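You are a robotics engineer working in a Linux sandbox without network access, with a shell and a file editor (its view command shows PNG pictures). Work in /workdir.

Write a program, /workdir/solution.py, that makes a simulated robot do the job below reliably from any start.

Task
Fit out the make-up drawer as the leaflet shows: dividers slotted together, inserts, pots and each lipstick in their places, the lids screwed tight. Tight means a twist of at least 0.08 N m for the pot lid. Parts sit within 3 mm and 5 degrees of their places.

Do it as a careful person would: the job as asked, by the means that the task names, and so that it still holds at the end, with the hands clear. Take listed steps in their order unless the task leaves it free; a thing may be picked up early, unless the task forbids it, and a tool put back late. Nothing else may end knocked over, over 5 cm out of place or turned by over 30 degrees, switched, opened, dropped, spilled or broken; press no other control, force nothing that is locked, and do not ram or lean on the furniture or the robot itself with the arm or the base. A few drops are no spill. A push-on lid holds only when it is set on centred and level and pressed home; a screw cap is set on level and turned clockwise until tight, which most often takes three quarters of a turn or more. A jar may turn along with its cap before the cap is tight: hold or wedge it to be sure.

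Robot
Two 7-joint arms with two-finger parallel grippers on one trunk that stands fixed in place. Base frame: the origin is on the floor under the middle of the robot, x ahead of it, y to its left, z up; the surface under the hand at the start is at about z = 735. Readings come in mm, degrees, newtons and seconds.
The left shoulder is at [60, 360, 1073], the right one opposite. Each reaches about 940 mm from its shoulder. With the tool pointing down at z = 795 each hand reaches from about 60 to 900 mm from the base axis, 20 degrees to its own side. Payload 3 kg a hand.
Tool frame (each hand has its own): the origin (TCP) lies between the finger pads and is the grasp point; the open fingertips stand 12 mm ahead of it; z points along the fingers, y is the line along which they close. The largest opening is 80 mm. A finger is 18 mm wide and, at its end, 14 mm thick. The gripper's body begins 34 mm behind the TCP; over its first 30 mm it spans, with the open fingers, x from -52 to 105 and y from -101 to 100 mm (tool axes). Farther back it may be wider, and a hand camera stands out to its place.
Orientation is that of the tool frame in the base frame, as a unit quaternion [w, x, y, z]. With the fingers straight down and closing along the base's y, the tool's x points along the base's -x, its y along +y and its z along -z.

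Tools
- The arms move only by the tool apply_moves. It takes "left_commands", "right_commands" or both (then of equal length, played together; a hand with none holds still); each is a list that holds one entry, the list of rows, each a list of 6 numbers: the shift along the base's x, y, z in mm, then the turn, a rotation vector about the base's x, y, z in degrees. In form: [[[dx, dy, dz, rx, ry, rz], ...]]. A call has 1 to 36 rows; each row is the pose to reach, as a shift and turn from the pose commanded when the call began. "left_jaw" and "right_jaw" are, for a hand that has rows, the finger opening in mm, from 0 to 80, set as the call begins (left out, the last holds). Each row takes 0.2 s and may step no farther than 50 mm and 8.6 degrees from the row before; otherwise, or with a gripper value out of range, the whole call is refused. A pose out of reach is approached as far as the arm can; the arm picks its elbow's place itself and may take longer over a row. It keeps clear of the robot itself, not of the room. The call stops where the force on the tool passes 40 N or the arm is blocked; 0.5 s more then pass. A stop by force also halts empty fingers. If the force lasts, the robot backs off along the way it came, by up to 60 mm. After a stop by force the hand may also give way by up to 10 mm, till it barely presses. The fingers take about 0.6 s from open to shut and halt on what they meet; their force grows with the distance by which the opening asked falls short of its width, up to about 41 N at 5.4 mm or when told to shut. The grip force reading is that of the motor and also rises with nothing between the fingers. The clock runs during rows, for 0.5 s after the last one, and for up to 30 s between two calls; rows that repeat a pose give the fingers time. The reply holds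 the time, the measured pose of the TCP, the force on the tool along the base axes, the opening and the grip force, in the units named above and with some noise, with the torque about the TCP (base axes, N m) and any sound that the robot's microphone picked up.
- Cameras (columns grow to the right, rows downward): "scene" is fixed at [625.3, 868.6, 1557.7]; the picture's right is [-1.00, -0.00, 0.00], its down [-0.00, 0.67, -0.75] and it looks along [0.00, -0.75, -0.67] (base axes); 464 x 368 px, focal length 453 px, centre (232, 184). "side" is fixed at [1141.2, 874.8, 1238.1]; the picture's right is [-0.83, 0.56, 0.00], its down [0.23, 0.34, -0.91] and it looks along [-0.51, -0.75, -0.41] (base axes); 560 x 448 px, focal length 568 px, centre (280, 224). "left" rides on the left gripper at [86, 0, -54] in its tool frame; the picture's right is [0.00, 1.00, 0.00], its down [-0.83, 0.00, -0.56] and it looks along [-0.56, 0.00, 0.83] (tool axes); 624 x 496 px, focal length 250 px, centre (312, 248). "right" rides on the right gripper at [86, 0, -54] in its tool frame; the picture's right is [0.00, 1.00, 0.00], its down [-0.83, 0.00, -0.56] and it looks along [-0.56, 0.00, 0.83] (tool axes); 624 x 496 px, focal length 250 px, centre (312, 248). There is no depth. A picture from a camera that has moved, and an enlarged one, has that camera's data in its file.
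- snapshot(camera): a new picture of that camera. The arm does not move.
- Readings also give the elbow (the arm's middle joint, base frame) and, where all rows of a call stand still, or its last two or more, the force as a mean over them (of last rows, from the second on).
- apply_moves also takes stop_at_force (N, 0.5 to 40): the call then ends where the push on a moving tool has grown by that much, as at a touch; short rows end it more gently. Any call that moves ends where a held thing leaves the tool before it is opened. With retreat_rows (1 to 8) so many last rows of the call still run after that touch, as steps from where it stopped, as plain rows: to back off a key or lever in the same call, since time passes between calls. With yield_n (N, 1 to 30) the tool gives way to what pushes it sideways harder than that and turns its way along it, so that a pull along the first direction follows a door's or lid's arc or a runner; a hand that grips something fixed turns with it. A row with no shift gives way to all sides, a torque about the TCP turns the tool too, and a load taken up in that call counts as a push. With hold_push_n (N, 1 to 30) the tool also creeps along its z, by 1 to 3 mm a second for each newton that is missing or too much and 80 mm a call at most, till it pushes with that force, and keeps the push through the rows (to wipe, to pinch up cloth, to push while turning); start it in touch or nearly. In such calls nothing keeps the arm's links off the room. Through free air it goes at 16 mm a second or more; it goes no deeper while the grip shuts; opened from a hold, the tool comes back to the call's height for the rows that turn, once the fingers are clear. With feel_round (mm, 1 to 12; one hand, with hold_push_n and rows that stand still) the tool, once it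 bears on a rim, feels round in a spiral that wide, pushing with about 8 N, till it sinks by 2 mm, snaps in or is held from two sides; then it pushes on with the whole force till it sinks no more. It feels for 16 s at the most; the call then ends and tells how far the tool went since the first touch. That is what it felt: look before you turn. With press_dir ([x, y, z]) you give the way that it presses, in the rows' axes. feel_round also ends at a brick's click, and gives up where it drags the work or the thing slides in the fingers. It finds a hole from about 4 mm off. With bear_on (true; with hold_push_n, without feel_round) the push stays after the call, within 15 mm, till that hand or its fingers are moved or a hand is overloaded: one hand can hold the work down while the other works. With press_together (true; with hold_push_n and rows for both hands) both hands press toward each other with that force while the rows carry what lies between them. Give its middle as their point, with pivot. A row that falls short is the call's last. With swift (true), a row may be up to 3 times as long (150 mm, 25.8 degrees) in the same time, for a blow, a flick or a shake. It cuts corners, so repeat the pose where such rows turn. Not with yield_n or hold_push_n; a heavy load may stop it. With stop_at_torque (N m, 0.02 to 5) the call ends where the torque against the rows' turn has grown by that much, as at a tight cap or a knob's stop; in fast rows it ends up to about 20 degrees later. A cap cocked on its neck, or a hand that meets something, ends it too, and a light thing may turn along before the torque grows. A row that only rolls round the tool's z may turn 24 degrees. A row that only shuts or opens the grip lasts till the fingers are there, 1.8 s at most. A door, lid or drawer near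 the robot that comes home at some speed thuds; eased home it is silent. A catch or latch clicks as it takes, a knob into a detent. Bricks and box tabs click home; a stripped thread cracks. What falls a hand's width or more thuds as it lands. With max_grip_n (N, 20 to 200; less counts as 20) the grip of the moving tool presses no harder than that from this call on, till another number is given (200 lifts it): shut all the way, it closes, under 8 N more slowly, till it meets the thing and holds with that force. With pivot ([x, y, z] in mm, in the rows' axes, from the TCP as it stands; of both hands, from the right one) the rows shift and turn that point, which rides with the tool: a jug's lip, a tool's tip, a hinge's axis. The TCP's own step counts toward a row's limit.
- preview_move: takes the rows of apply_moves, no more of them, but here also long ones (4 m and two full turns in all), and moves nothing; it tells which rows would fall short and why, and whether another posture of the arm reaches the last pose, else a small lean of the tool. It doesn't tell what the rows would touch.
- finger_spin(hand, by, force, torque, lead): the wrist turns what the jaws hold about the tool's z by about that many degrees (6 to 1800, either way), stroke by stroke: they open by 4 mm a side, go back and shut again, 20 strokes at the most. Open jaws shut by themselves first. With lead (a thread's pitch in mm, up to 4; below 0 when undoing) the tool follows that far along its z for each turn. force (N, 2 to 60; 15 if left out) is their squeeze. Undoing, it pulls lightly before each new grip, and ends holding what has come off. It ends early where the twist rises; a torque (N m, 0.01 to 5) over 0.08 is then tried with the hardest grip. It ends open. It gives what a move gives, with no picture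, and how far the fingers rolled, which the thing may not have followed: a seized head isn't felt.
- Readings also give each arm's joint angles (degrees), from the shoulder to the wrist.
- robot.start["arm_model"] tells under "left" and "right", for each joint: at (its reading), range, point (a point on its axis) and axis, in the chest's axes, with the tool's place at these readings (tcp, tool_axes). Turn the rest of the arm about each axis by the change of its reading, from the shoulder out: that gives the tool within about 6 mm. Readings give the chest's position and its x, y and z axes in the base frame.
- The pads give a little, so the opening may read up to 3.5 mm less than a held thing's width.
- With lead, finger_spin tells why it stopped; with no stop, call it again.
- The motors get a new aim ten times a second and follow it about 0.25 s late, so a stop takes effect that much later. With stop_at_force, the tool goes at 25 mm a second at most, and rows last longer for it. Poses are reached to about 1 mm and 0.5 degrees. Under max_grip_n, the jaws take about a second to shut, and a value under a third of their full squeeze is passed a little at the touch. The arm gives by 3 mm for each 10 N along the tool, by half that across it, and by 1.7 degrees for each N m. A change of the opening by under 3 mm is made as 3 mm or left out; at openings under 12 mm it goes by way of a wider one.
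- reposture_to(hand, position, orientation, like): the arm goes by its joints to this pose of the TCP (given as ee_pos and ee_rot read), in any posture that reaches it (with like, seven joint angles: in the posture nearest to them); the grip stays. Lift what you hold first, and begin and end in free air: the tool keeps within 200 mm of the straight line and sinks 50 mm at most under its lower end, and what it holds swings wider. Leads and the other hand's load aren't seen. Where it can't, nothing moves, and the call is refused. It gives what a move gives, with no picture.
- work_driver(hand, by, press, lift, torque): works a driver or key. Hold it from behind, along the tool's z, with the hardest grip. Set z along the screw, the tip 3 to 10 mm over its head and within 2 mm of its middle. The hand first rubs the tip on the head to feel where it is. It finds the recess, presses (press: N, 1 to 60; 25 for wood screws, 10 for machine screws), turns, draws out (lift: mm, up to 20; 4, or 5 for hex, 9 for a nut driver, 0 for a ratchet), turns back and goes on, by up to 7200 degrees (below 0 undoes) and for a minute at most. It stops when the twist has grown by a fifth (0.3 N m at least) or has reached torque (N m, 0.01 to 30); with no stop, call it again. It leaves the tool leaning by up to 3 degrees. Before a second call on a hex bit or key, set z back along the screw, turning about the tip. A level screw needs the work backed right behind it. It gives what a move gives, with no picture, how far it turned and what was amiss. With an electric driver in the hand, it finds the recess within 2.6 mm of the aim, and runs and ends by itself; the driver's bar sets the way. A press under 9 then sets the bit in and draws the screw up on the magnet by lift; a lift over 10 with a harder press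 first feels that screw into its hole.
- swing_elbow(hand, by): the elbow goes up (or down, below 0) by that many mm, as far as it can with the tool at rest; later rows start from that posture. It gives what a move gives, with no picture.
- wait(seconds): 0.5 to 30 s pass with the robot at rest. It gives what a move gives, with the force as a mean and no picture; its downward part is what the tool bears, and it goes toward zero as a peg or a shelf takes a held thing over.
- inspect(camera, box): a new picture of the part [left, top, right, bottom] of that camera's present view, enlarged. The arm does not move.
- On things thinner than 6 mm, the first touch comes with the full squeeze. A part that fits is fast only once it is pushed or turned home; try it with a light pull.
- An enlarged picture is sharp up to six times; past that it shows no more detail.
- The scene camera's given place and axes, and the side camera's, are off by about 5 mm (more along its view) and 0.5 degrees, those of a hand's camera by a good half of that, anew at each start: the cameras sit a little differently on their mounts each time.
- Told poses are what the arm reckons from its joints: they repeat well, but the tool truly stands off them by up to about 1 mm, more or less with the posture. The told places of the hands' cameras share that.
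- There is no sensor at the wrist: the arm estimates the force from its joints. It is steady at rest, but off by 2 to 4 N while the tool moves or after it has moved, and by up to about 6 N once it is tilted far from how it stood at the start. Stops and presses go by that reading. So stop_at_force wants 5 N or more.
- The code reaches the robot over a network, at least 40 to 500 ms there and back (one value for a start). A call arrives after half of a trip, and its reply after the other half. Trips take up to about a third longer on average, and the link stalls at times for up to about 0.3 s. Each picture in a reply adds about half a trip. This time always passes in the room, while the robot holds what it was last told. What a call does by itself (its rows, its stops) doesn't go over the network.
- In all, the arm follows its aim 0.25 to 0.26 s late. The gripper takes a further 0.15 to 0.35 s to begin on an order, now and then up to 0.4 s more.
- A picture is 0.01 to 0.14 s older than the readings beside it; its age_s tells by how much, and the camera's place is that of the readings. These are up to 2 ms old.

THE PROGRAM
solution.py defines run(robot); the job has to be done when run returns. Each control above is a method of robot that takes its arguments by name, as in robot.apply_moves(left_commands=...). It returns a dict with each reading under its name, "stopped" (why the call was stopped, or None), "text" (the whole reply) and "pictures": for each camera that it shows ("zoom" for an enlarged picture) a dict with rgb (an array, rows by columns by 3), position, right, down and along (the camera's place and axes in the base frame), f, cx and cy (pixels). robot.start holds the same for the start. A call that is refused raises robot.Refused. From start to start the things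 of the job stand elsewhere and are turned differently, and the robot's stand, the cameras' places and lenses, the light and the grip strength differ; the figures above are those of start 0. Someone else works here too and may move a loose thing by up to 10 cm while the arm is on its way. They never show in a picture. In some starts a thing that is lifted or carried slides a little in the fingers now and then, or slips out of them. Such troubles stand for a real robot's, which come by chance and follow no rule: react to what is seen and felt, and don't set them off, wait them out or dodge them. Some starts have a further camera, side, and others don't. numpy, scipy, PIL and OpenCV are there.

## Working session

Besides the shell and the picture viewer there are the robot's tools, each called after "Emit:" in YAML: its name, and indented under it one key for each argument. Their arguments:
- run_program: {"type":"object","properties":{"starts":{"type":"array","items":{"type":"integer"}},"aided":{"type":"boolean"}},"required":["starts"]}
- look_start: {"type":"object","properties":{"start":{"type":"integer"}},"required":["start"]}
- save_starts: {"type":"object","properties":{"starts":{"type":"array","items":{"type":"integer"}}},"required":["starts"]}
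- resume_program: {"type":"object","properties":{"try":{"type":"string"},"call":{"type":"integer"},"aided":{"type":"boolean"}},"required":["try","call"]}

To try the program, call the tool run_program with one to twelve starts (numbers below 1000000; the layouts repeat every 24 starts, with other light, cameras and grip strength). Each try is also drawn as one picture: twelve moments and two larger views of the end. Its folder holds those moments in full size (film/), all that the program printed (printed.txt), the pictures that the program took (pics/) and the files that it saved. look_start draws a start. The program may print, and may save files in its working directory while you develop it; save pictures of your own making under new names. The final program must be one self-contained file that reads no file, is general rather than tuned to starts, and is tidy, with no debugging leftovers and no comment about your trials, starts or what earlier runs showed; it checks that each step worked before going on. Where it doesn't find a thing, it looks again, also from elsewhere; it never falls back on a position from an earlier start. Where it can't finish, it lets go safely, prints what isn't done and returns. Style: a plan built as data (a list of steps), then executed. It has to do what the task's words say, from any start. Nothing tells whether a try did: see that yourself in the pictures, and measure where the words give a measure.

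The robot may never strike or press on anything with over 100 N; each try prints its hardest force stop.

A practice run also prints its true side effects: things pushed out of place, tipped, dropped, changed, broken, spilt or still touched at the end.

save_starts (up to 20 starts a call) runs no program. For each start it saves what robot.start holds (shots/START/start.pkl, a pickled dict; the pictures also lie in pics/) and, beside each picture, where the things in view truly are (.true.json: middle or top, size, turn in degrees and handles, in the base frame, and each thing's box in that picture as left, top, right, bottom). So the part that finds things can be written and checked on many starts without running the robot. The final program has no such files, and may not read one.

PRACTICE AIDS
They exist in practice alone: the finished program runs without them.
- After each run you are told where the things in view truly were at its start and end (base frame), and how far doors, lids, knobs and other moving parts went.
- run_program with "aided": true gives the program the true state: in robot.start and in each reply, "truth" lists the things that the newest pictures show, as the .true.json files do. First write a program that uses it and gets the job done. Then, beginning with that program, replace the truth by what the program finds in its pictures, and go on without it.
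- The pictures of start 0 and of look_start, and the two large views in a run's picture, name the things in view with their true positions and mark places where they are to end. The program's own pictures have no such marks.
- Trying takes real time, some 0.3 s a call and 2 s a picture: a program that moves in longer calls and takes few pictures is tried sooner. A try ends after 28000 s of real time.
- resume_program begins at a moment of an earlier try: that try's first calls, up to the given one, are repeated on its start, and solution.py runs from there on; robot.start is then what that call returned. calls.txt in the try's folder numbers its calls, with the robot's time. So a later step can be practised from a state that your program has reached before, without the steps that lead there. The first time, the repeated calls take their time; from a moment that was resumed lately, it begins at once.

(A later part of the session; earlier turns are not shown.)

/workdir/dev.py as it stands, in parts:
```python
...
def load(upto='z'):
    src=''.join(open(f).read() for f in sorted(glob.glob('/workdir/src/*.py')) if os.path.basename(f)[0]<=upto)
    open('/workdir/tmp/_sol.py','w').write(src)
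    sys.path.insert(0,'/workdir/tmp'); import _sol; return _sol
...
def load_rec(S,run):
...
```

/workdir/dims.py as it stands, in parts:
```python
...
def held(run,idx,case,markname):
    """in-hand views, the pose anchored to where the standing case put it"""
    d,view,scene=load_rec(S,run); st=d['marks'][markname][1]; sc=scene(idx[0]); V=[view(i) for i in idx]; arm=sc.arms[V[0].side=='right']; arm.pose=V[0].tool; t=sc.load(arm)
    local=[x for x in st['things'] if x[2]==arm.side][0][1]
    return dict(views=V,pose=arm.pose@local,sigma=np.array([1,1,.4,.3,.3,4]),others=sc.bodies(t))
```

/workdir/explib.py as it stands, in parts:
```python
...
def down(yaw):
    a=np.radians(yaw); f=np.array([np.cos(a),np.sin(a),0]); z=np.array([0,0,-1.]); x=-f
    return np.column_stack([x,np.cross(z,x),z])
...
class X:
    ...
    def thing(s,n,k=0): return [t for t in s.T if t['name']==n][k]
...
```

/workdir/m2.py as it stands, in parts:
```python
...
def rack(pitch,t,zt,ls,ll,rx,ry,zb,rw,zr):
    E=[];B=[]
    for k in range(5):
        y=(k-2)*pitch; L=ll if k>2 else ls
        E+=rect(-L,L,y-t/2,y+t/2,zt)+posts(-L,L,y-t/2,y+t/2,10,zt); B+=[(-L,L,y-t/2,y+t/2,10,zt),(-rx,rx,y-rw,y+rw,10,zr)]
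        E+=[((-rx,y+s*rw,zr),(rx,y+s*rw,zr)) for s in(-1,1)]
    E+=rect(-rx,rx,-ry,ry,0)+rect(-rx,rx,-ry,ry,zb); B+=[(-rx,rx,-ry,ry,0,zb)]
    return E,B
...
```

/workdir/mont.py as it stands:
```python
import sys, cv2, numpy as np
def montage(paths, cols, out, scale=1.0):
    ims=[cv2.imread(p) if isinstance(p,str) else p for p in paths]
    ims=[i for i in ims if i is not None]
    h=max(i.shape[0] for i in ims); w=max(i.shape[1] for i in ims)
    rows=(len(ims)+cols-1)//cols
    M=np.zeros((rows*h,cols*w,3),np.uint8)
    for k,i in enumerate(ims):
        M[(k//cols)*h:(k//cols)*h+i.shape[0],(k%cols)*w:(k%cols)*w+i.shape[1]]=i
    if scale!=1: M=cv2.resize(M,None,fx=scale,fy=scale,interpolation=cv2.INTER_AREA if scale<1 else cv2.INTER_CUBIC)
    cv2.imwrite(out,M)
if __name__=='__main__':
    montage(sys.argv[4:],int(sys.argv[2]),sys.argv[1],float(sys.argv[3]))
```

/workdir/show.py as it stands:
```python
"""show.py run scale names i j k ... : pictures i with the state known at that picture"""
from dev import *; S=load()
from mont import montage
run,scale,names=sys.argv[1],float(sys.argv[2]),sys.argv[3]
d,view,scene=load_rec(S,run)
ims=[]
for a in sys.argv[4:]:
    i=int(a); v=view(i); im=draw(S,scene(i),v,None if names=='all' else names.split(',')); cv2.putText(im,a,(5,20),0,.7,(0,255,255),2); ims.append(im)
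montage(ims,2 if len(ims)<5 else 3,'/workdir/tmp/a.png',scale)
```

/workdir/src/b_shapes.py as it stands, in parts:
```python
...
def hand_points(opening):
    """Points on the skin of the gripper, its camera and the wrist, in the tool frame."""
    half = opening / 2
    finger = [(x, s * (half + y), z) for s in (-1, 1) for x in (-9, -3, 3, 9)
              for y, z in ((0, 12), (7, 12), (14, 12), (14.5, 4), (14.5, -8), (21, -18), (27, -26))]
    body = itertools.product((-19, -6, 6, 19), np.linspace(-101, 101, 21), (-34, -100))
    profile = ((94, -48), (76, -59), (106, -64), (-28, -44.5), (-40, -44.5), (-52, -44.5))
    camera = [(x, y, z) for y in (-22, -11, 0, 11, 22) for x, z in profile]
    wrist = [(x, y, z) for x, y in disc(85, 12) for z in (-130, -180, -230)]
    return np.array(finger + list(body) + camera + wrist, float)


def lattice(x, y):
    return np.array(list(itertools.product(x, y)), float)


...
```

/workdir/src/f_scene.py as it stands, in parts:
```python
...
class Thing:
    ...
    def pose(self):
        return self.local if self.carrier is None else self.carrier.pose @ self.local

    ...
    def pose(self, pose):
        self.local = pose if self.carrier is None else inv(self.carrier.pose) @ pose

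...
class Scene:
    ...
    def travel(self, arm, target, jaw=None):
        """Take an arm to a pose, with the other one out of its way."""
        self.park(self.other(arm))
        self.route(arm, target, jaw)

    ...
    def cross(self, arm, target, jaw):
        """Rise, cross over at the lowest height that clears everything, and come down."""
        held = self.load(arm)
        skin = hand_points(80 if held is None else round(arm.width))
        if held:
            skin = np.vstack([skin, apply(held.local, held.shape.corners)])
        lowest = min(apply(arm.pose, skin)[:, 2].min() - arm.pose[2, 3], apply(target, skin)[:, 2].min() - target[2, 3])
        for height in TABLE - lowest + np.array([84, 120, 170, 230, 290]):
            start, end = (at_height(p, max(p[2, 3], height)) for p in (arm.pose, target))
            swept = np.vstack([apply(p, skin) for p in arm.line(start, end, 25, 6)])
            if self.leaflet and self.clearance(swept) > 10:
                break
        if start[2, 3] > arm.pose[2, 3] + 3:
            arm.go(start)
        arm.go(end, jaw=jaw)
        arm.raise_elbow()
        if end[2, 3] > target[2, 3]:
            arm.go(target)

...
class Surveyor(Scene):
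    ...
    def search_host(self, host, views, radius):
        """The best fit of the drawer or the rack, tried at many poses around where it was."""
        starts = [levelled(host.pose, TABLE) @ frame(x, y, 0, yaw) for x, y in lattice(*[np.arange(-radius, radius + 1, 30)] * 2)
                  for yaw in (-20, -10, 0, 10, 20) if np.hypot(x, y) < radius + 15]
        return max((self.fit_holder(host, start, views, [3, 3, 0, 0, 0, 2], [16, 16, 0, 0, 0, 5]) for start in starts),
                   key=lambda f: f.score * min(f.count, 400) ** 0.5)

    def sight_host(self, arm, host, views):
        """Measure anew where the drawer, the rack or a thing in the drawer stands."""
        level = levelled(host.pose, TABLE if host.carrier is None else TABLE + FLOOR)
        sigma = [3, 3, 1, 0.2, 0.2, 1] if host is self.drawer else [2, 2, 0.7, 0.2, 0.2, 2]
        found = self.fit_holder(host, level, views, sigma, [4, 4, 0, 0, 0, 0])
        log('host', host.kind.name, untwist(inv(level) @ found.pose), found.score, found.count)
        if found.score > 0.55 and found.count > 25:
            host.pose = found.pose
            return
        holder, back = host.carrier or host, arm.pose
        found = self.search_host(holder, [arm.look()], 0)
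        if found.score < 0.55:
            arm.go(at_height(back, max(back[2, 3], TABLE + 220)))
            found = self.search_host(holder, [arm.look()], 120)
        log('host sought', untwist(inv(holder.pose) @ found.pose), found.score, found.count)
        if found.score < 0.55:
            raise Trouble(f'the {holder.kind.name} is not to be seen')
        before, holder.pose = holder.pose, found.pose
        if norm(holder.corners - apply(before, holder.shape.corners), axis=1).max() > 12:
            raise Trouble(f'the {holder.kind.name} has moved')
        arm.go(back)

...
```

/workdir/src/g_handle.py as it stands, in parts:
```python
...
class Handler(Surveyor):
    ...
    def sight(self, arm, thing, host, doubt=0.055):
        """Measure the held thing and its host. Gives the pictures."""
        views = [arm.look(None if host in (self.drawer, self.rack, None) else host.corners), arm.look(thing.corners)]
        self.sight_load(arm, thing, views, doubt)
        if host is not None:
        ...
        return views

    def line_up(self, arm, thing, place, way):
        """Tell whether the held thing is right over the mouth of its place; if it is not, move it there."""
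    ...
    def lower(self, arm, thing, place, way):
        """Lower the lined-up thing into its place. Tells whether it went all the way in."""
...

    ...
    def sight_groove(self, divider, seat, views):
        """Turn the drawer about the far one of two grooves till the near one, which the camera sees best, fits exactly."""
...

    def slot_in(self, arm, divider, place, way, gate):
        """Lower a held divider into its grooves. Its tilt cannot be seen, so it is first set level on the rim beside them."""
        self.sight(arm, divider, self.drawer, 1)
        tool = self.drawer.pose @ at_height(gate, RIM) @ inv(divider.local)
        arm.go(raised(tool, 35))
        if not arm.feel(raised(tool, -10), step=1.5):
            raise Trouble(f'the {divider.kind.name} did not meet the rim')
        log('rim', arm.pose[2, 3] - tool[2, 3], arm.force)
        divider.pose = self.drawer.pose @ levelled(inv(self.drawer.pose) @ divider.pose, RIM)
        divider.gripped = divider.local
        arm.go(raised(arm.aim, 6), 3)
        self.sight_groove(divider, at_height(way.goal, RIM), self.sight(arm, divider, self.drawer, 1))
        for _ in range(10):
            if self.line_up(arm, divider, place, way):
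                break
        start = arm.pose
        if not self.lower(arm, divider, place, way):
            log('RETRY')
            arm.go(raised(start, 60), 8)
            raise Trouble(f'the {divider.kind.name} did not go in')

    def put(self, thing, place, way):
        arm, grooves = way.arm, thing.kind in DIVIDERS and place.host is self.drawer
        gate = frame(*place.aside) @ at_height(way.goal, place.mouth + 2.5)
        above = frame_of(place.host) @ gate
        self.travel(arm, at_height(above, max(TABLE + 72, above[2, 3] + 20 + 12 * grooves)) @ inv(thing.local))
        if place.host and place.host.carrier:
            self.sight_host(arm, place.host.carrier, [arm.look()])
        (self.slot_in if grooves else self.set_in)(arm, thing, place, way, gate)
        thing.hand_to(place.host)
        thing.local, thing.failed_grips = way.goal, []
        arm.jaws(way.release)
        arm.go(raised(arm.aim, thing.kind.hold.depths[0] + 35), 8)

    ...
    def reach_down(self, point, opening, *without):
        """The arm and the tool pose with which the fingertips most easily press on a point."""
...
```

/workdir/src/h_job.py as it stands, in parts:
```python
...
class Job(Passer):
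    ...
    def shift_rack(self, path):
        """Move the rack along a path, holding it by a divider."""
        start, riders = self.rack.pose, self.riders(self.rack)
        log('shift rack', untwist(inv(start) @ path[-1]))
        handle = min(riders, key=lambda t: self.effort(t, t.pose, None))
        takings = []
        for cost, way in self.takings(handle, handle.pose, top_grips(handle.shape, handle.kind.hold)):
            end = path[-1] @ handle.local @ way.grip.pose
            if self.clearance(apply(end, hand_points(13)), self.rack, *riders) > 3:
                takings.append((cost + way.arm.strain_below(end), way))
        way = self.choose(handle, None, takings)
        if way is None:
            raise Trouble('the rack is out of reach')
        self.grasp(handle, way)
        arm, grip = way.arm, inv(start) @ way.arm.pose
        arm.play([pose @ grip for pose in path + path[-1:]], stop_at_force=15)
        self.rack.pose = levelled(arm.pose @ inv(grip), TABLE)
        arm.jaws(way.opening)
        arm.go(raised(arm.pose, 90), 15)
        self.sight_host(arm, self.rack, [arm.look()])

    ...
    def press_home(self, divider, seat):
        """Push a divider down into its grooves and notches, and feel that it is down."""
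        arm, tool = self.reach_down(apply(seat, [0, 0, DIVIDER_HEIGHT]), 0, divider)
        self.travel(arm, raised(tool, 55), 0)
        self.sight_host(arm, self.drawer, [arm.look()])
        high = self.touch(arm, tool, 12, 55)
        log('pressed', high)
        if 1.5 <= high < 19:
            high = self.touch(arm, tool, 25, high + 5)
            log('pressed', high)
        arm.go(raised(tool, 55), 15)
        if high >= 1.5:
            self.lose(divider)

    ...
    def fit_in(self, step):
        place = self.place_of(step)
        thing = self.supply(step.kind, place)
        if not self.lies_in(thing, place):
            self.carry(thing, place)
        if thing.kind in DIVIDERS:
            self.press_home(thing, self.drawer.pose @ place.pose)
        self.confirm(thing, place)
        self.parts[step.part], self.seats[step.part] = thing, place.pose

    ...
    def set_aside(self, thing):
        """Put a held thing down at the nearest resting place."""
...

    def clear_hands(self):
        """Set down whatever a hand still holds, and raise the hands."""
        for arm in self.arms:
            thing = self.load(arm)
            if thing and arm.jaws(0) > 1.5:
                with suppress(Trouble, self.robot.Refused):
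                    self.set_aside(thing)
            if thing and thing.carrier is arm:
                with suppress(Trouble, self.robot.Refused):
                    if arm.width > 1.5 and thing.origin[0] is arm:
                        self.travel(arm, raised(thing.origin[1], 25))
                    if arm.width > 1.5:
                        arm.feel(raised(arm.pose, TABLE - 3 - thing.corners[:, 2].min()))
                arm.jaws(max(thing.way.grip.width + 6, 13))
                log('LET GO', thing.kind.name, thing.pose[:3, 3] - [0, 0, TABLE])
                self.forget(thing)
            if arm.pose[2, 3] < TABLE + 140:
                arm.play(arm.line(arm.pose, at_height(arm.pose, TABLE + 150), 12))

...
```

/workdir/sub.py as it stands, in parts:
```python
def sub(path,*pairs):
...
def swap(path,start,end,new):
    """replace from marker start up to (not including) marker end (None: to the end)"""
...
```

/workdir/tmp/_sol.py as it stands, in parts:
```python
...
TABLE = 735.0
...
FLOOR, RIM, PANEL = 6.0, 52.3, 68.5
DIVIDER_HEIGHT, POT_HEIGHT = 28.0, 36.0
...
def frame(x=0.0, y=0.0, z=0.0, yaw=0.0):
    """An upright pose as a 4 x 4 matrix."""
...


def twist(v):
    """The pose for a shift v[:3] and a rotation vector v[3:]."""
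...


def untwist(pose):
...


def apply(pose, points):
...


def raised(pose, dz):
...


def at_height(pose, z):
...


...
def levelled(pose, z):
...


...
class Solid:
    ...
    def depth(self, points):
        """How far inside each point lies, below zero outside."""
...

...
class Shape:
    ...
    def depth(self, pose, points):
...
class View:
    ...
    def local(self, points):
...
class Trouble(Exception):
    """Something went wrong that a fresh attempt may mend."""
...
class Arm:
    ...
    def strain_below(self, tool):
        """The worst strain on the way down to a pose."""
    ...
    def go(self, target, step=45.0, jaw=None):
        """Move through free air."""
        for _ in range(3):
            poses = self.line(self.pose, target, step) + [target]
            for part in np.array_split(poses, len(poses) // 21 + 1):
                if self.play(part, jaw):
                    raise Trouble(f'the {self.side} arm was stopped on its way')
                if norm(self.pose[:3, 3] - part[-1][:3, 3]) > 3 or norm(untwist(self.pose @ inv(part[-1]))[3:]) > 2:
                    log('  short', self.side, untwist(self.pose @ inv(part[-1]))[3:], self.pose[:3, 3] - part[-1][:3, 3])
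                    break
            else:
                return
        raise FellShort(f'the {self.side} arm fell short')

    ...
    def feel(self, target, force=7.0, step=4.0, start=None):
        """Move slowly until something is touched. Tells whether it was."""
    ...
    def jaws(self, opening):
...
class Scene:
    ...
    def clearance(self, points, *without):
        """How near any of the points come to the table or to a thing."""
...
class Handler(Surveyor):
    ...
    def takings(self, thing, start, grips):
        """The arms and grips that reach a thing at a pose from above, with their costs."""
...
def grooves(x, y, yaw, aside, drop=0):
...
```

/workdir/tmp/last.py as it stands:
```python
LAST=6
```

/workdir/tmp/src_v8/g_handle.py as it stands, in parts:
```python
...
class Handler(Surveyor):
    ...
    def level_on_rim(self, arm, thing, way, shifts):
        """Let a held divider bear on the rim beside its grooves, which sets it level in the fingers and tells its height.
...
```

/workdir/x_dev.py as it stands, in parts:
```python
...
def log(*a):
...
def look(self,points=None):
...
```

```bash
cd /workdir; sed -n 1,60p runs/055_start37/log.txt | cut -c1-260
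```

```text
[2/0] == mark s0
[2/0] #### STEP 0 drawer survey_table cpu 1 MB 105 2
[83/23] host drawer [-0.75  0.46  0.14  0.    0.07 -0.06] 0.9 874
[83/23] == mark s1
[83/23] #### STEP 1 back long divider fit_in cpu 31 MB 340 142
[84/23] way long divider left cost 6.5 at [-45.92   0.    25.11] pitch 14 stretch [698, 615] 13. 13 0.
[86/24] host rack [ 0.1  -0.04 -0.09 -0.03  0.01 -0.03] 0.88 1351
[86/24] relook long divider [-0.04  0.06 -0.   -0.   -0.    0.02] 0.93 292
[87/25]   watch []
[89/26] host rack [-0.07 -0.18  0.21 -0.04 -0.04 -0.03] 0.91 1028
[89/26] relook long divider [-0.    0.01  0.   -0.   -0.    0.  ] 0.97 290
[90/26] grip long divider [0.42 0.48 0.49 0.21 0.15 0.13]
[96/28] load  [-0.   -0.01  0.12 -0.03  0.16  0.11] 0.57 0.43 421 3.1
[96/28] host drawer [ 0.31  0.09 -0.16 -0.13 -0.01  0.09] 0.94 1299
[98/28] TROUBLE back long divider the long divider did not meet the rim
[104/30] load SLID [-0.   -0.1  -0.77 -0.1   0.34  0.19] 0.47 0.34 [ 0.98 -0.12 -3.3  -0.17  6.2   0.07] 0.91 0.59 322 3.1
[104/30] host rack [ 3.92 -3.71  0.08  0.2   0.35  0.09] 0.21 1756
[107/32] host sought [-17.74  79.79  -0.15   0.04   0.03  17.13] 0.8 976
[109/32]   short left [-0.16 -0.58 -0.37] [0.5 2.4 7.5]
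[110/32]   short left [ 0.31 -0.11  0.15] [2.1 1.  7.4]
[111/32]   short left [-0.02 -0.35  0.13] [ 2.  -0.6  4.5]
[111/32] UNWIND left
[112/32]   short left [-0.19  1.17  0.04] [ -5.4  -2.1 -20.3]
[113/32]   short left [-0.19  0.05 -0.28] [-2.  -0.8 -3.8]
[118/32]   short left [ 0.12 -0.29  0.14] [0.5 1.  4.7]
[119/32]   short left [-0.32 -0.26 -0.16] [1.  0.3 4.3]
[120/32]   short left [-0.   -0.38 -0.12] [1.4 0.5 3.7]
[121/32] LET GO long divider [901.85 404.47  31.25]
[122/32] #### STEP 1 back long divider fit_in cpu 63 MB 340 243
[125/33] host drawer [-1.19 -2.9   0.16 -0.01  0.04  0.08] 0.09 878
[128/35] host sought [-139.61   41.59    0.26    0.13   -0.02   22.14] 0.62 748
[128/35] TROUBLE back long divider the drawer has moved
[128/35] #### STEP 1 back long divider fit_in cpu 83 MB 340 270
[131/36] host drawer [-0.37 -0.04 -0.04  0.19  0.   -0.  ] 0.58 843
[140/39]   watch [('lid', 0.85, 217)]
[140/39] sought long divider 0.84 650 tilt 0 lean 0 [ 5.19 -2.7  52.  ] in drawer [-188.37  -20.75   52.11] in rack [ 11.04 -46.15  52.  ]
[140/39] TROUBLE back long divider the long divider is out of reach
[140/39] #### STEP 1 back long divider fit_in cpu 92 MB 398 291
[143/40] host drawer [-0.15 -0.27 -0.21  0.16 -0.07 -0.04] 0.56 848
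[143/40] TROUBLE back long divider the long divider is out of reach
[143/40] #### STEP 1 back long divider fit_in cpu 92 MB 398 295
[146/41] host drawer [ 0.11  0.22 -0.3   0.17 -0.06 -0.05] 0.61 849
[146/41] TROUBLE back long divider the long divider is out of reach
[146/41] #### STEP 1 back long divider fit_in cpu 92 MB 398 296
[149/42] host drawer [-0.07 -0.18 -0.12  0.14 -0.06  0.04] 0.59 849
[149/42] TROUBLE back long divider the long divider is out of reach
[149/42] #### STEP 1 back long divider fit_in cpu 92 MB 398 298
[152/43] host drawer [-0.19  0.07  0.05  0.16 -0.03  0.02] 0.6 850
[152/43] TROUBLE back long divider the long divider is out of reach
[152/43] #### STEP 1 back long divider fit_in cpu 92 MB 398 299
[155/44] host drawer [ 0.32  0.08  0.04  0.17 -0.02  0.02] 0.59 841
[155/44] TROUBLE back long divider the long divider is out of reach
[155/44] == mark s2
[155/44] #### STEP 2 front long divider fit_in cpu 93 MB 398 301
[156/44] way long divider left cost 9.52 at [45.92 -0.   25.11] pitch 14 stretch [696, 681] 18 13 10.
[158/45] relook long divider [ 0.33  0.07  0.14 -0.57 -0.02 -0.04] 0.99 221
[159/46]   watch []
[161/47] relook long divider [ 0.89 -0.21  0.04 -0.32 -0.02  0.07] 0.93 220
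[162/47] grip long divider [ 0.11  0.3  -0.1   0.14 -0.18  0.36]
[168/49] load  [ 0.   -0.29  0.36 -0.09  0.06 -0.1 ] 0.93 0.53 424 3.4
```

```bash
cd /workdir; python3 show.py 055_start37 1.0 'long divider,drawer' 25 26 27 28; ls runs/055_start37; ls runs/055_start37/film; cat runs/055_start37/calls.txt | sed -n 85,105p | cut -c1-220
```

```text
calls.txt
film
film.png
log.txt
pics
printed.txt
rec.pkl
solution.py
00_0s.png
01_12s.png
02_40s.png
03_61s.png
04_84s.png
05_110s.png
06_157s.png
07_226s.png
08_289s.png
09_338s.png
10_421s.png
11_489s.png
85 142.5 s apply_moves
86 142.8 s snapshot
87 143.3 s snapshot
88 145.0 s apply_moves
89 145.2 s snapshot
90 148.1 s apply_moves
91 150.2 s apply_moves
92 152.2 s apply_moves
93 153.8 s apply_moves
94 157.4 s apply_moves
95 157.7 s snapshot
96 158.1 s inspect
97 159.7 s apply_moves
98 166.9 s apply_moves
99 168.7 s apply_moves
100 170.2 s apply_moves
101 174.0 s apply_moves
102 175.6 s apply_moves
103 175.8 s snapshot
104 176.2 s inspect
105 177.0 s snapshot
```

View /workdir/tmp/a.png

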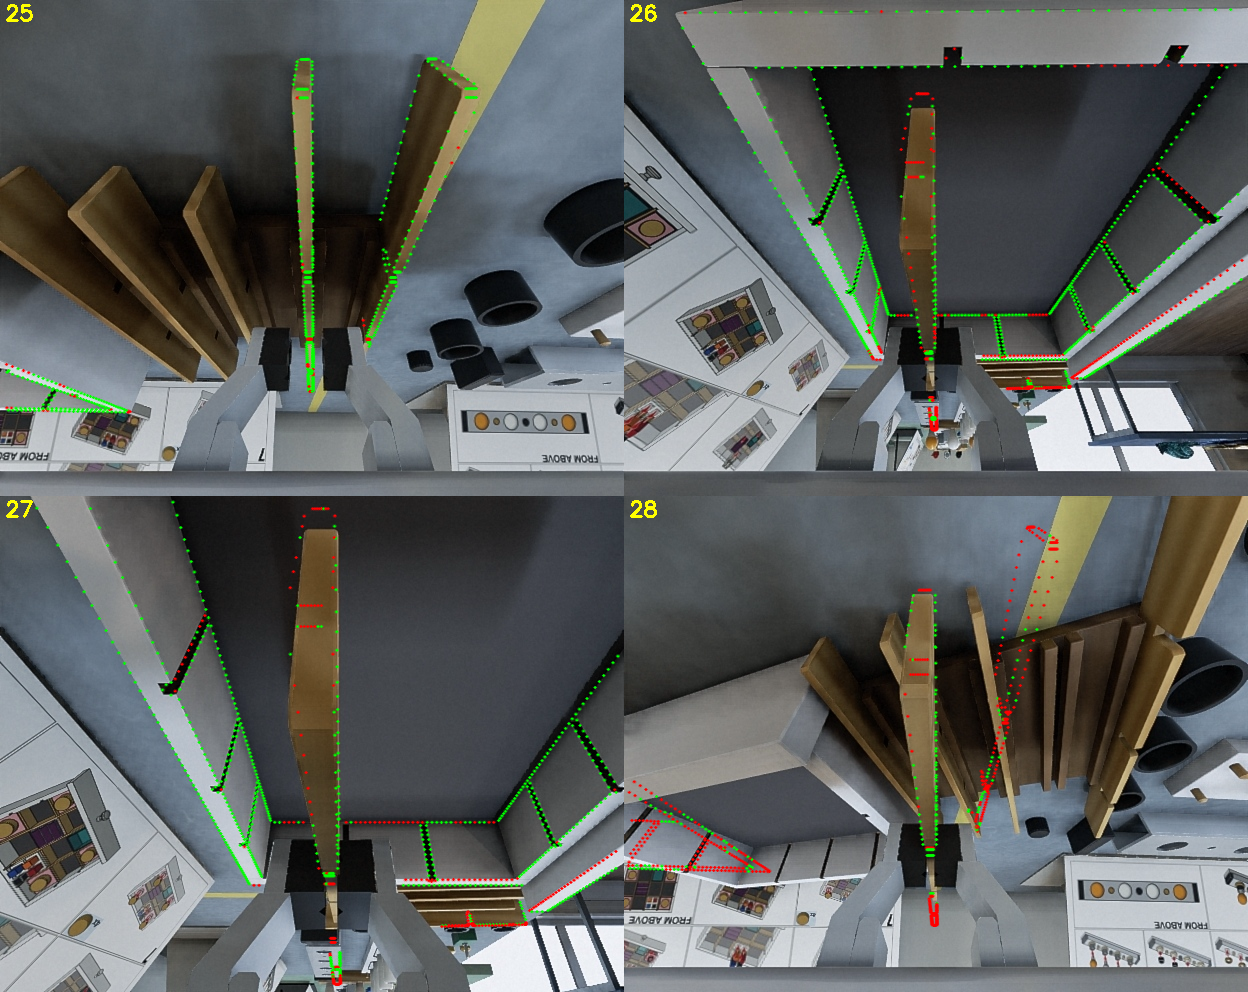

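```bash
cd /workdir; cp -r src tmp/src_v9; cat sub.py; cat > tmp/p1.py <<'EOF'
from sub import *
sub('src/f_scene.py',
'''        """Rise, cross over at the lowest height that clears everything, and come down."""
''','''        """Rise, cross over at the lowest height that clears everything, even if the load should swing, and come down."""
''',
'''        for height in TABLE - lowest + np.array([84, 120, 170, 230, 290]):
''','''        if held:
            skin = np.vstack([skin] + [apply(twist([0, 0, 3, 0, swing, 0]) @ held.local, held.shape.corners) for swing in (-20, 20)])
        for height in TABLE - lowest + np.array([84, 102, 120, 145, 170, 230, 290]):
''',
'''        log('host', host.kind.name, untwist(inv(level) @ found.pose), found.score, found.count)
        if found.score > 0.55 and found.count > 25:
''','''        log('host', host.kind.name, untwist(inv(level) @ found.pose), found.score, found.count)
        shifted = host.carrier is None and self.search_host(host, views, 0).score > found.score + 0.08
        if found.score > 0.55 and found.count > 25 and not shifted:
''')
swap('src/g_handle.py','    def slot_in(','    def put(','''    def level_on_rim(self, arm, divider, gate):
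        """Set a held divider level on the rim beside its grooves. Either end may hang low, so each is first lowered on its wall."""
        def tool(shift, height):
            return self.drawer.pose @ at_height(gate, RIM) @ frame(shift, 0, height) @ inv(divider.local)

        for side in (1, -1):
            arm.go(tool(16 * side, 60))
            arm.feel(tool(5 * side, 5))
            arm.go(at_height(arm.pose, tool(0, 60 if side > 0 else 20)[2, 3]))
        arm.go(tool(0, 20))
        if not arm.feel(tool(0, -8), step=1.5):
            raise Trouble(f'the {divider.kind.name} did not meet the rim')
        log('rim', arm.pose[2, 3] - tool(0, 0)[2, 3], arm.force)
        divider.pose = self.drawer.pose @ levelled(inv(self.drawer.pose) @ divider.pose, RIM)
        divider.gripped = divider.local
        arm.go(raised(arm.aim, 6), 3)

    def slot_in(self, arm, divider, place, way, gate):
        """Lower a held divider into its grooves. Its tilt cannot be seen from the hand, so it is set level first."""
        self.sight(arm, divider, self.drawer, 1)
        self.level_on_rim(arm, divider, gate)
        self.sight_groove(divider, at_height(way.goal, RIM), self.sight(arm, divider, self.drawer, 1))
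        for _ in range(10):
            if self.line_up(arm, divider, place, way):
                break
        start = arm.pose
        if not self.lower(arm, divider, place, way):
            log('RETRY')
            arm.go(raised(start, 60), 8)
            raise Trouble(f'the {divider.kind.name} did not go in')

''')
sub('src/g_handle.py','above[2, 3] + 20 + 12 * grooves','above[2, 3] + (58 if grooves else 20)')
sub('src/h_job.py',
'''        arm, tool = self.reach_down(apply(seat, [0, 0, DIVIDER_HEIGHT]), 0, divider)
        self.travel(arm, raised(tool, 55), 0)
        self.sight_host(arm, self.drawer, [arm.look()])
''','''        before = self.drawer.pose
        arm, tool = self.reach_down(apply(before @ seat, [0, 0, DIVIDER_HEIGHT]), 0, divider)
        self.travel(arm, raised(tool, 55), 0)
        self.sight_host(arm, self.drawer, [arm.look()])
        tool = self.drawer.pose @ inv(before) @ tool
''',
'self.press_home(thing, self.drawer.pose @ place.pose)','self.press_home(thing, place.pose)',
'''            if thing and arm.jaws(0) > 1.5:
                with suppress(Trouble, self.robot.Refused):
                    self.set_aside(thing)
''','''            for _ in range(3):
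                if thing and thing.carrier is arm and arm.jaws(0) > 1.5:
                    with suppress(Trouble, self.robot.Refused):
                        self.set_aside(thing)
''')
EOF
PYTHONPATH=. python3 tmp/p1.py && python3 mk.py x_dev.py tmp/last.py x_run.py; sed -n 1,200p runs/055_start21/log.txt | cut -c1-200 | grep -n -A14 "shift rack" | head -40
```

```text
def sub(path,*pairs):
    path='/workdir/src/'+path if '/' not in path else path
    s=open(path).read()
    for a,b in zip(pairs[::2],pairs[1::2]):
        assert a in s,(path,a); s=s.replace(a,b)
    open(path,'w').write(s)
def swap(path,start,end,new):
    """replace from marker start up to (not including) marker end (None: to the end)"""
    path='/workdir/src/'+path; s=open(path).read(); i=s.index(start); j=len(s) if end is None else s.index(end,i+1)
    open(path,'w').write(s[:i]+new+s[j:])
31:[116/33] shift rack [  0. -40.   0.   0.   0.  24.]
32-[117/33] way short divider left cost 3.02 at [-12.92   0.    25.11] pitch 14 stretch [660] 13. None None
33-[119/34] host rack [0.14 0.   0.32 0.1  0.02 0.03] 0.89 1023
34-[119/34] relook short divider [-0.21 -0.08  0.   -0.   -0.    0.  ] 0.99 166
35-[120/35]   watch []
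36-[122/36] host rack [0.05 0.21 0.22 0.14 0.08 0.02] 0.9 841
37-[122/36] relook short divider [-0.01 -0.04  0.   -0.   -0.   -0.01] 1. 163
38-[124/36] grip short divider [ 1.08  0.03 -0.49 -0.26  0.37 -0.13]
39-[129/37] host rack [ 0.44 -0.29  0.53  0.04  0.15 -0.  ] 0.87 1103
40-[130/37] way long divider left cost 5.63 at [-45.    0.   23.3] pitch 0 stretch [704, 607] 13. 13 6.
41-[132/38] host rack [ 0.11 -0.16  0.33 -0.12  0.21 -0.17] 0.84 1102
42-[132/38] relook long divider [-0.05  0.1   0.    0.   -0.   -0.04] 0.92 300
43-[133/39]   watch []
44-[135/40] host rack [-0.05  0.21  0.22 -0.04  0.16  0.01] 0.84 826
45-[135/40] relook long divider [-0.11  0.08 -0.   -0.   -0.   -0.03] 0.92 258Traceback (most recent call last):
  File "/workdir/tmp/p1.py", line 17, in <module>
    swap('src/g_handle.py','    def slot_in(','    def put(','''    def level_on_rim(self, arm, divider, gate):
    ~~~~^^^^^^^^^^^^^^^^^^^^^^^^^^^^^^^^^^^^^^^^^^^^^^^^^^^^^^^^^^^^^^^^^^^^^^^^^^^^^^^^^^^^^^^^^^^^^^^^^^^^^^^
            """Set a held divider level on the rim beside its grooves. Either end may hang low, so each is first lowered on its wall."""
            ^^^^^^^^^^^^^^^^^^^^^^^^^^^^^^^^^^^^^^^^^^^^^^^^^^^^^^^^^^^^^^^^^^^^^^^^^^^^^^^^^^^^^^^^^^^^^^^^^^^^^^^^^^^^^^^^^^^^^^^^^^^^
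    ...<28 lines>...
    
    
    ''')
    ^^^^
  File "/workdir/sub.py", line 9, in swap
    path='/workdir/src/'+path; s=open(path).read(); i=s.index(start); j=len(s) if end is None else s.index(end,i+1)
                                 ~~~~^^^^^^
FileNotFoundError: [Errno 2] No such file or directory: '/workdir/src/src/g_handle.py'
```

```bash
cd /workdir; python3 - <<'EOF'
s=open('tmp/p1.py').read()
i=s.index("sub('src/f_scene.py'"); j=s.index("swap(")
open('tmp/p1.py','w').write((s[:i]+s[j:]).replace("swap('src/","swap('"))
EOF
PYTHONPATH=. python3 tmp/p1.py && python3 mk.py x_dev.py tmp/last.py x_run.py; sed -n 5,56p runs/055_start21/log.txt | cut -c1-160 | grep -E "host drawer|STEP|shift|TROUBLE|check"; python3 show.py 055_start21 0.7 'drawer,rack' 32 33 36 37 38 40
```

```text
2333 lines
[84/23] host drawer [-0.54  1.86 -0.09  0.06  0.04  0.03] 0.86 839
[84/23] #### STEP 1 back long divider fit_in cpu 30 MB 332 141
[98/28] host drawer [ 0.37 -0.35 -0.02 -0.02 -0.03 -0.05] 0.91 1235
[103/30] host drawer [ 0.12  0.09 -0.04  0.01 -0.08 -0.01] 0.87 1158
[111/31] host drawer [ 0.23  0.2  -0.34 -0.25 -0.04 -0.04] 0.84 794
[116/33] host drawer [ 0.03 -0.12 -0.46 -0.25 -0.03  0.01] 0.88 1414
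[116/33] check long divider [-0.89 -0.28  0.65  0.02  0.04 -0.04] 0.91 316
[116/33] #### STEP 2 front long divider fit_in cpu 31 MB 332 181
[116/33] shift rack [  0. -40.   0.   0.   0.  24.]
[142/42] host drawer [ 3.9   4.78  0.55 -0.42  0.    0.39] 0.67 1819
[144/42] TROUBLE front long divider the long divider did not meet the rim
```

View /workdir/tmp/a.png

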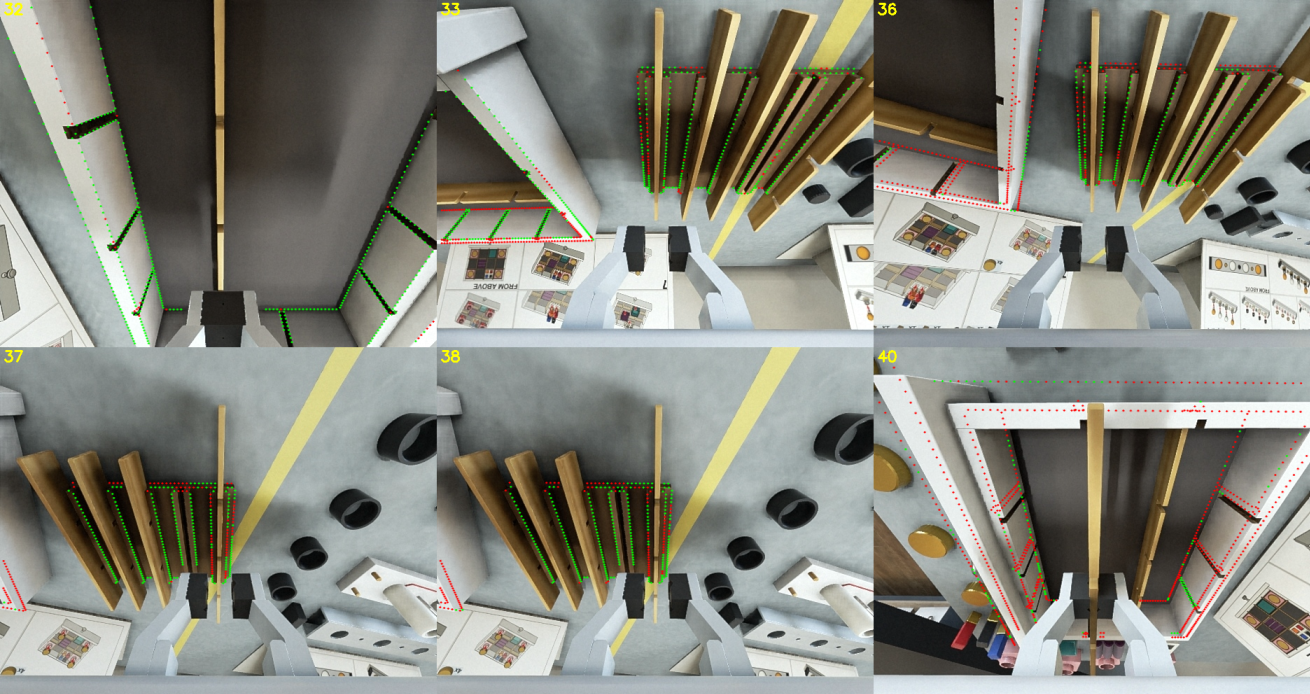

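```bash
cd /workdir; cat > t46.py <<'EOF'
from dev import *; S=load()
import numpy as np
d,view,scene=load_rec(S,'055_start21')
sc=scene(35); g=S.__dict__ if hasattr(S,'__dict__') else S
frame,apply,inv=g['frame'],g['apply'],np.linalg.inv
tool=d['rec'][35]['tool']; start=sc.rack.pose
riders=sc.riders(sc.rack)
h=[t for t in riders if abs(t.local[1,3]+70)<1][0]
print(g['untwist'](inv(h.pose)@tool), d['rec'][35]['width'])
tool=g['raised'](tool,-29)
grip=inv(start)@tool
for share in np.linspace(0,1,11):
    p=start@frame(0,-40*share,0,24*share)@grip
    pts=apply(p,g['hand_points'](4))
    print(round(share,1), round(sc.clearance(pts,sc.rack,*riders),1))
EOF
python3 t46.py; sed -n 1,30p dev.py
```

```text
[-13.04  -0.19  54.    -0.27 165.83  -0.1 ] 12.9
0.0 11.4
0.1 11.5
0.2 11.5
0.3 11.5
0.4 11.5
0.5 11.5
0.6 10.4
0.7 3.1
0.8 2.7
0.9 2.7
1.0 2.7
import glob,sys,pickle,os
def load(upto='z'):
    src=''.join(open(f).read() for f in sorted(glob.glob('/workdir/src/*.py')) if os.path.basename(f)[0]<=upto)
    open('/workdir/tmp/_sol.py','w').write(src)
    sys.path.insert(0,'/workdir/tmp'); import _sol; return _sol
import numpy as np, cv2
np.set_printoptions(precision=2,suppress=True,linewidth=200)
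def overlay(S,view,items,others=()):
    im=np.ascontiguousarray(view.rgb[...,::-1]).copy()
    for shape,pose in items:
        pr=S.Probe(view,shape,pose,1.0,others)
        if not pr.count: continue
        m,ok=pr.peaks(1.0)
        for uv,mm,o,sc in zip(pr.uv,m,ok,pr.scale):
            cv2.circle(im,tuple((uv*16).round().astype(int)),12,(0,255,0) if o and abs(mm/sc)<np.hypot(.45,.5/sc) else (0,0,255),-1,cv2.LINE_AA,4)
    return im
def load_views(S,path):
    out=[]
    for d in pickle.load(open(path,'rb')):
        T=d['told']; v=S.View(dict(rgb=d['rgb'],position=T[:3,3],right=T[:3,0],down=T[:3,1],along=T[:3,2],f=d['f'],cx=d['centre'][0]+.5,cy=d['centre'][1]+.5)); v.blockers=[(S.hand_shape(d['width']),d['tool'])]
        v.side=d['side']; out.append(v)
    return out
def calib(S,V,s,quiet=True):
    D=S.spot_drawer(S.View(pickle.load(open(f'/workdir/shots/{s%24}/start.pkl','rb'))['pictures']['scene'])).pose
    D=S.levelled(D,735)
    for side in ('left','right'):
        W=[v for v in V if v.side==side]
        if not W: continue
        f,m=S.calibrate(W,D)
        if not quiet: print(s,side,len(W),f.pose[:3,3],round(S.yaw_of(f.pose),2),round(f.score,2),S.untwist(m))
```

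```bash
cd /workdir; cat >> t46.py <<'EOF'
hp=g['hand_points'](4)
for share in (0.7,0.8,1.0):
    p=start@frame(0,-40*share,0,24*share)@grip
    pts=apply(p,hp); dep=sc.drawer.shape.depth(sc.drawer.pose,pts); k=dep.argmax()
    print(hp[k],dep[k],apply(inv(sc.drawer.pose),pts[k]))
print(g['untwist'](inv(start@frame(0,-40,0,24)@grip)@g['raised'](d['rec'][36]['tool'],-90)))
EOF
python3 t46.py | tail -4; python3 - <<'EOF'
import pickle,numpy as np
from dev import *; S=load()
d,view,scene=load_rec(S,'055_start21')
print(S.untwist(np.linalg.inv(scene(35).drawer.pose)@scene(50).drawer.pose))
EOF
ls runs/055_start21/film; sed -n 122,130p runs/055_start21/calls.txt
```

```text
[106. -22. -64.] -3.0517915576558323 [-149.82 -123.05   71.22]
[106. -22. -64.] -2.7221302973437105 [-141.49 -118.1    71.22]
[106.   0. -64.] -2.7087006263327567 [-146.04 -115.59   71.21]
[ 0.56  0.91 -0.57 -0.21  0.61  0.06]
[8.17 4.34 0.69 0.27 0.08 0.48]
00_0s.png
01_23s.png
02_43s.png
03_68s.png
04_97s.png
05_146s.png
06_176s.png
07_223s.png
08_278s.png
09_345s.png
10_417s.png
11_505s.png
122 185.5 s snapshot
123 188.1 s apply_moves
124 189.1 s apply_moves
125 191.1 s apply_moves
126 193.9 s apply_moves
127 195.7 s apply_moves
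128 198.1 s apply_moves
129 198.2 s snapshot
130 198.5 s preview_move
```

```bash
cd /workdir; cat > tmp/p2.py <<'EOF'
from sub import *
sub('b_shapes.py',
'''    profile = ((94, -48), (76, -59), (106, -64), (-28, -44.5), (-40, -44.5), (-52, -44.5))
''','''    profile = [*np.linspace((76, -59), (94, -48), 4), *np.linspace((98, -53), (110, -69), 4), *lattice((-28, -40, -52), [-44.5])]
''')
sub('h_job.py',
'''            end = path[-1] @ handle.local @ way.grip.pose
            if self.clearance(apply(end, hand_points(13)), self.rack, *riders) > 3:
                takings.append((cost + way.arm.strain_below(end), way))
''','''            tools = [pose @ handle.local @ way.grip.pose for pose in path]
            room = self.clearance(np.vstack([apply(tool, hand_points(13)) for tool in tools]), self.rack, *riders)
            if room > 3:
                takings.append((cost + way.arm.strain_below(tools[-1]) + max(0, 8 - room), way))
''')
EOF
PYTHONPATH=. python3 tmp/p2.py; python3 t46.py | head -12; python3 mk.py x_dev.py x_run.py
```

```text
[-13.04  -0.19  54.    -0.27 165.83  -0.1 ] 12.9
0.0 11.4
0.1 11.5
0.2 11.5
0.3 11.5
0.4 11.5
0.5 11.5
0.6 10.4
0.7 3.0
0.8 -2.0
0.9 -1.8
1.0 -0.7
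2331 lines
```

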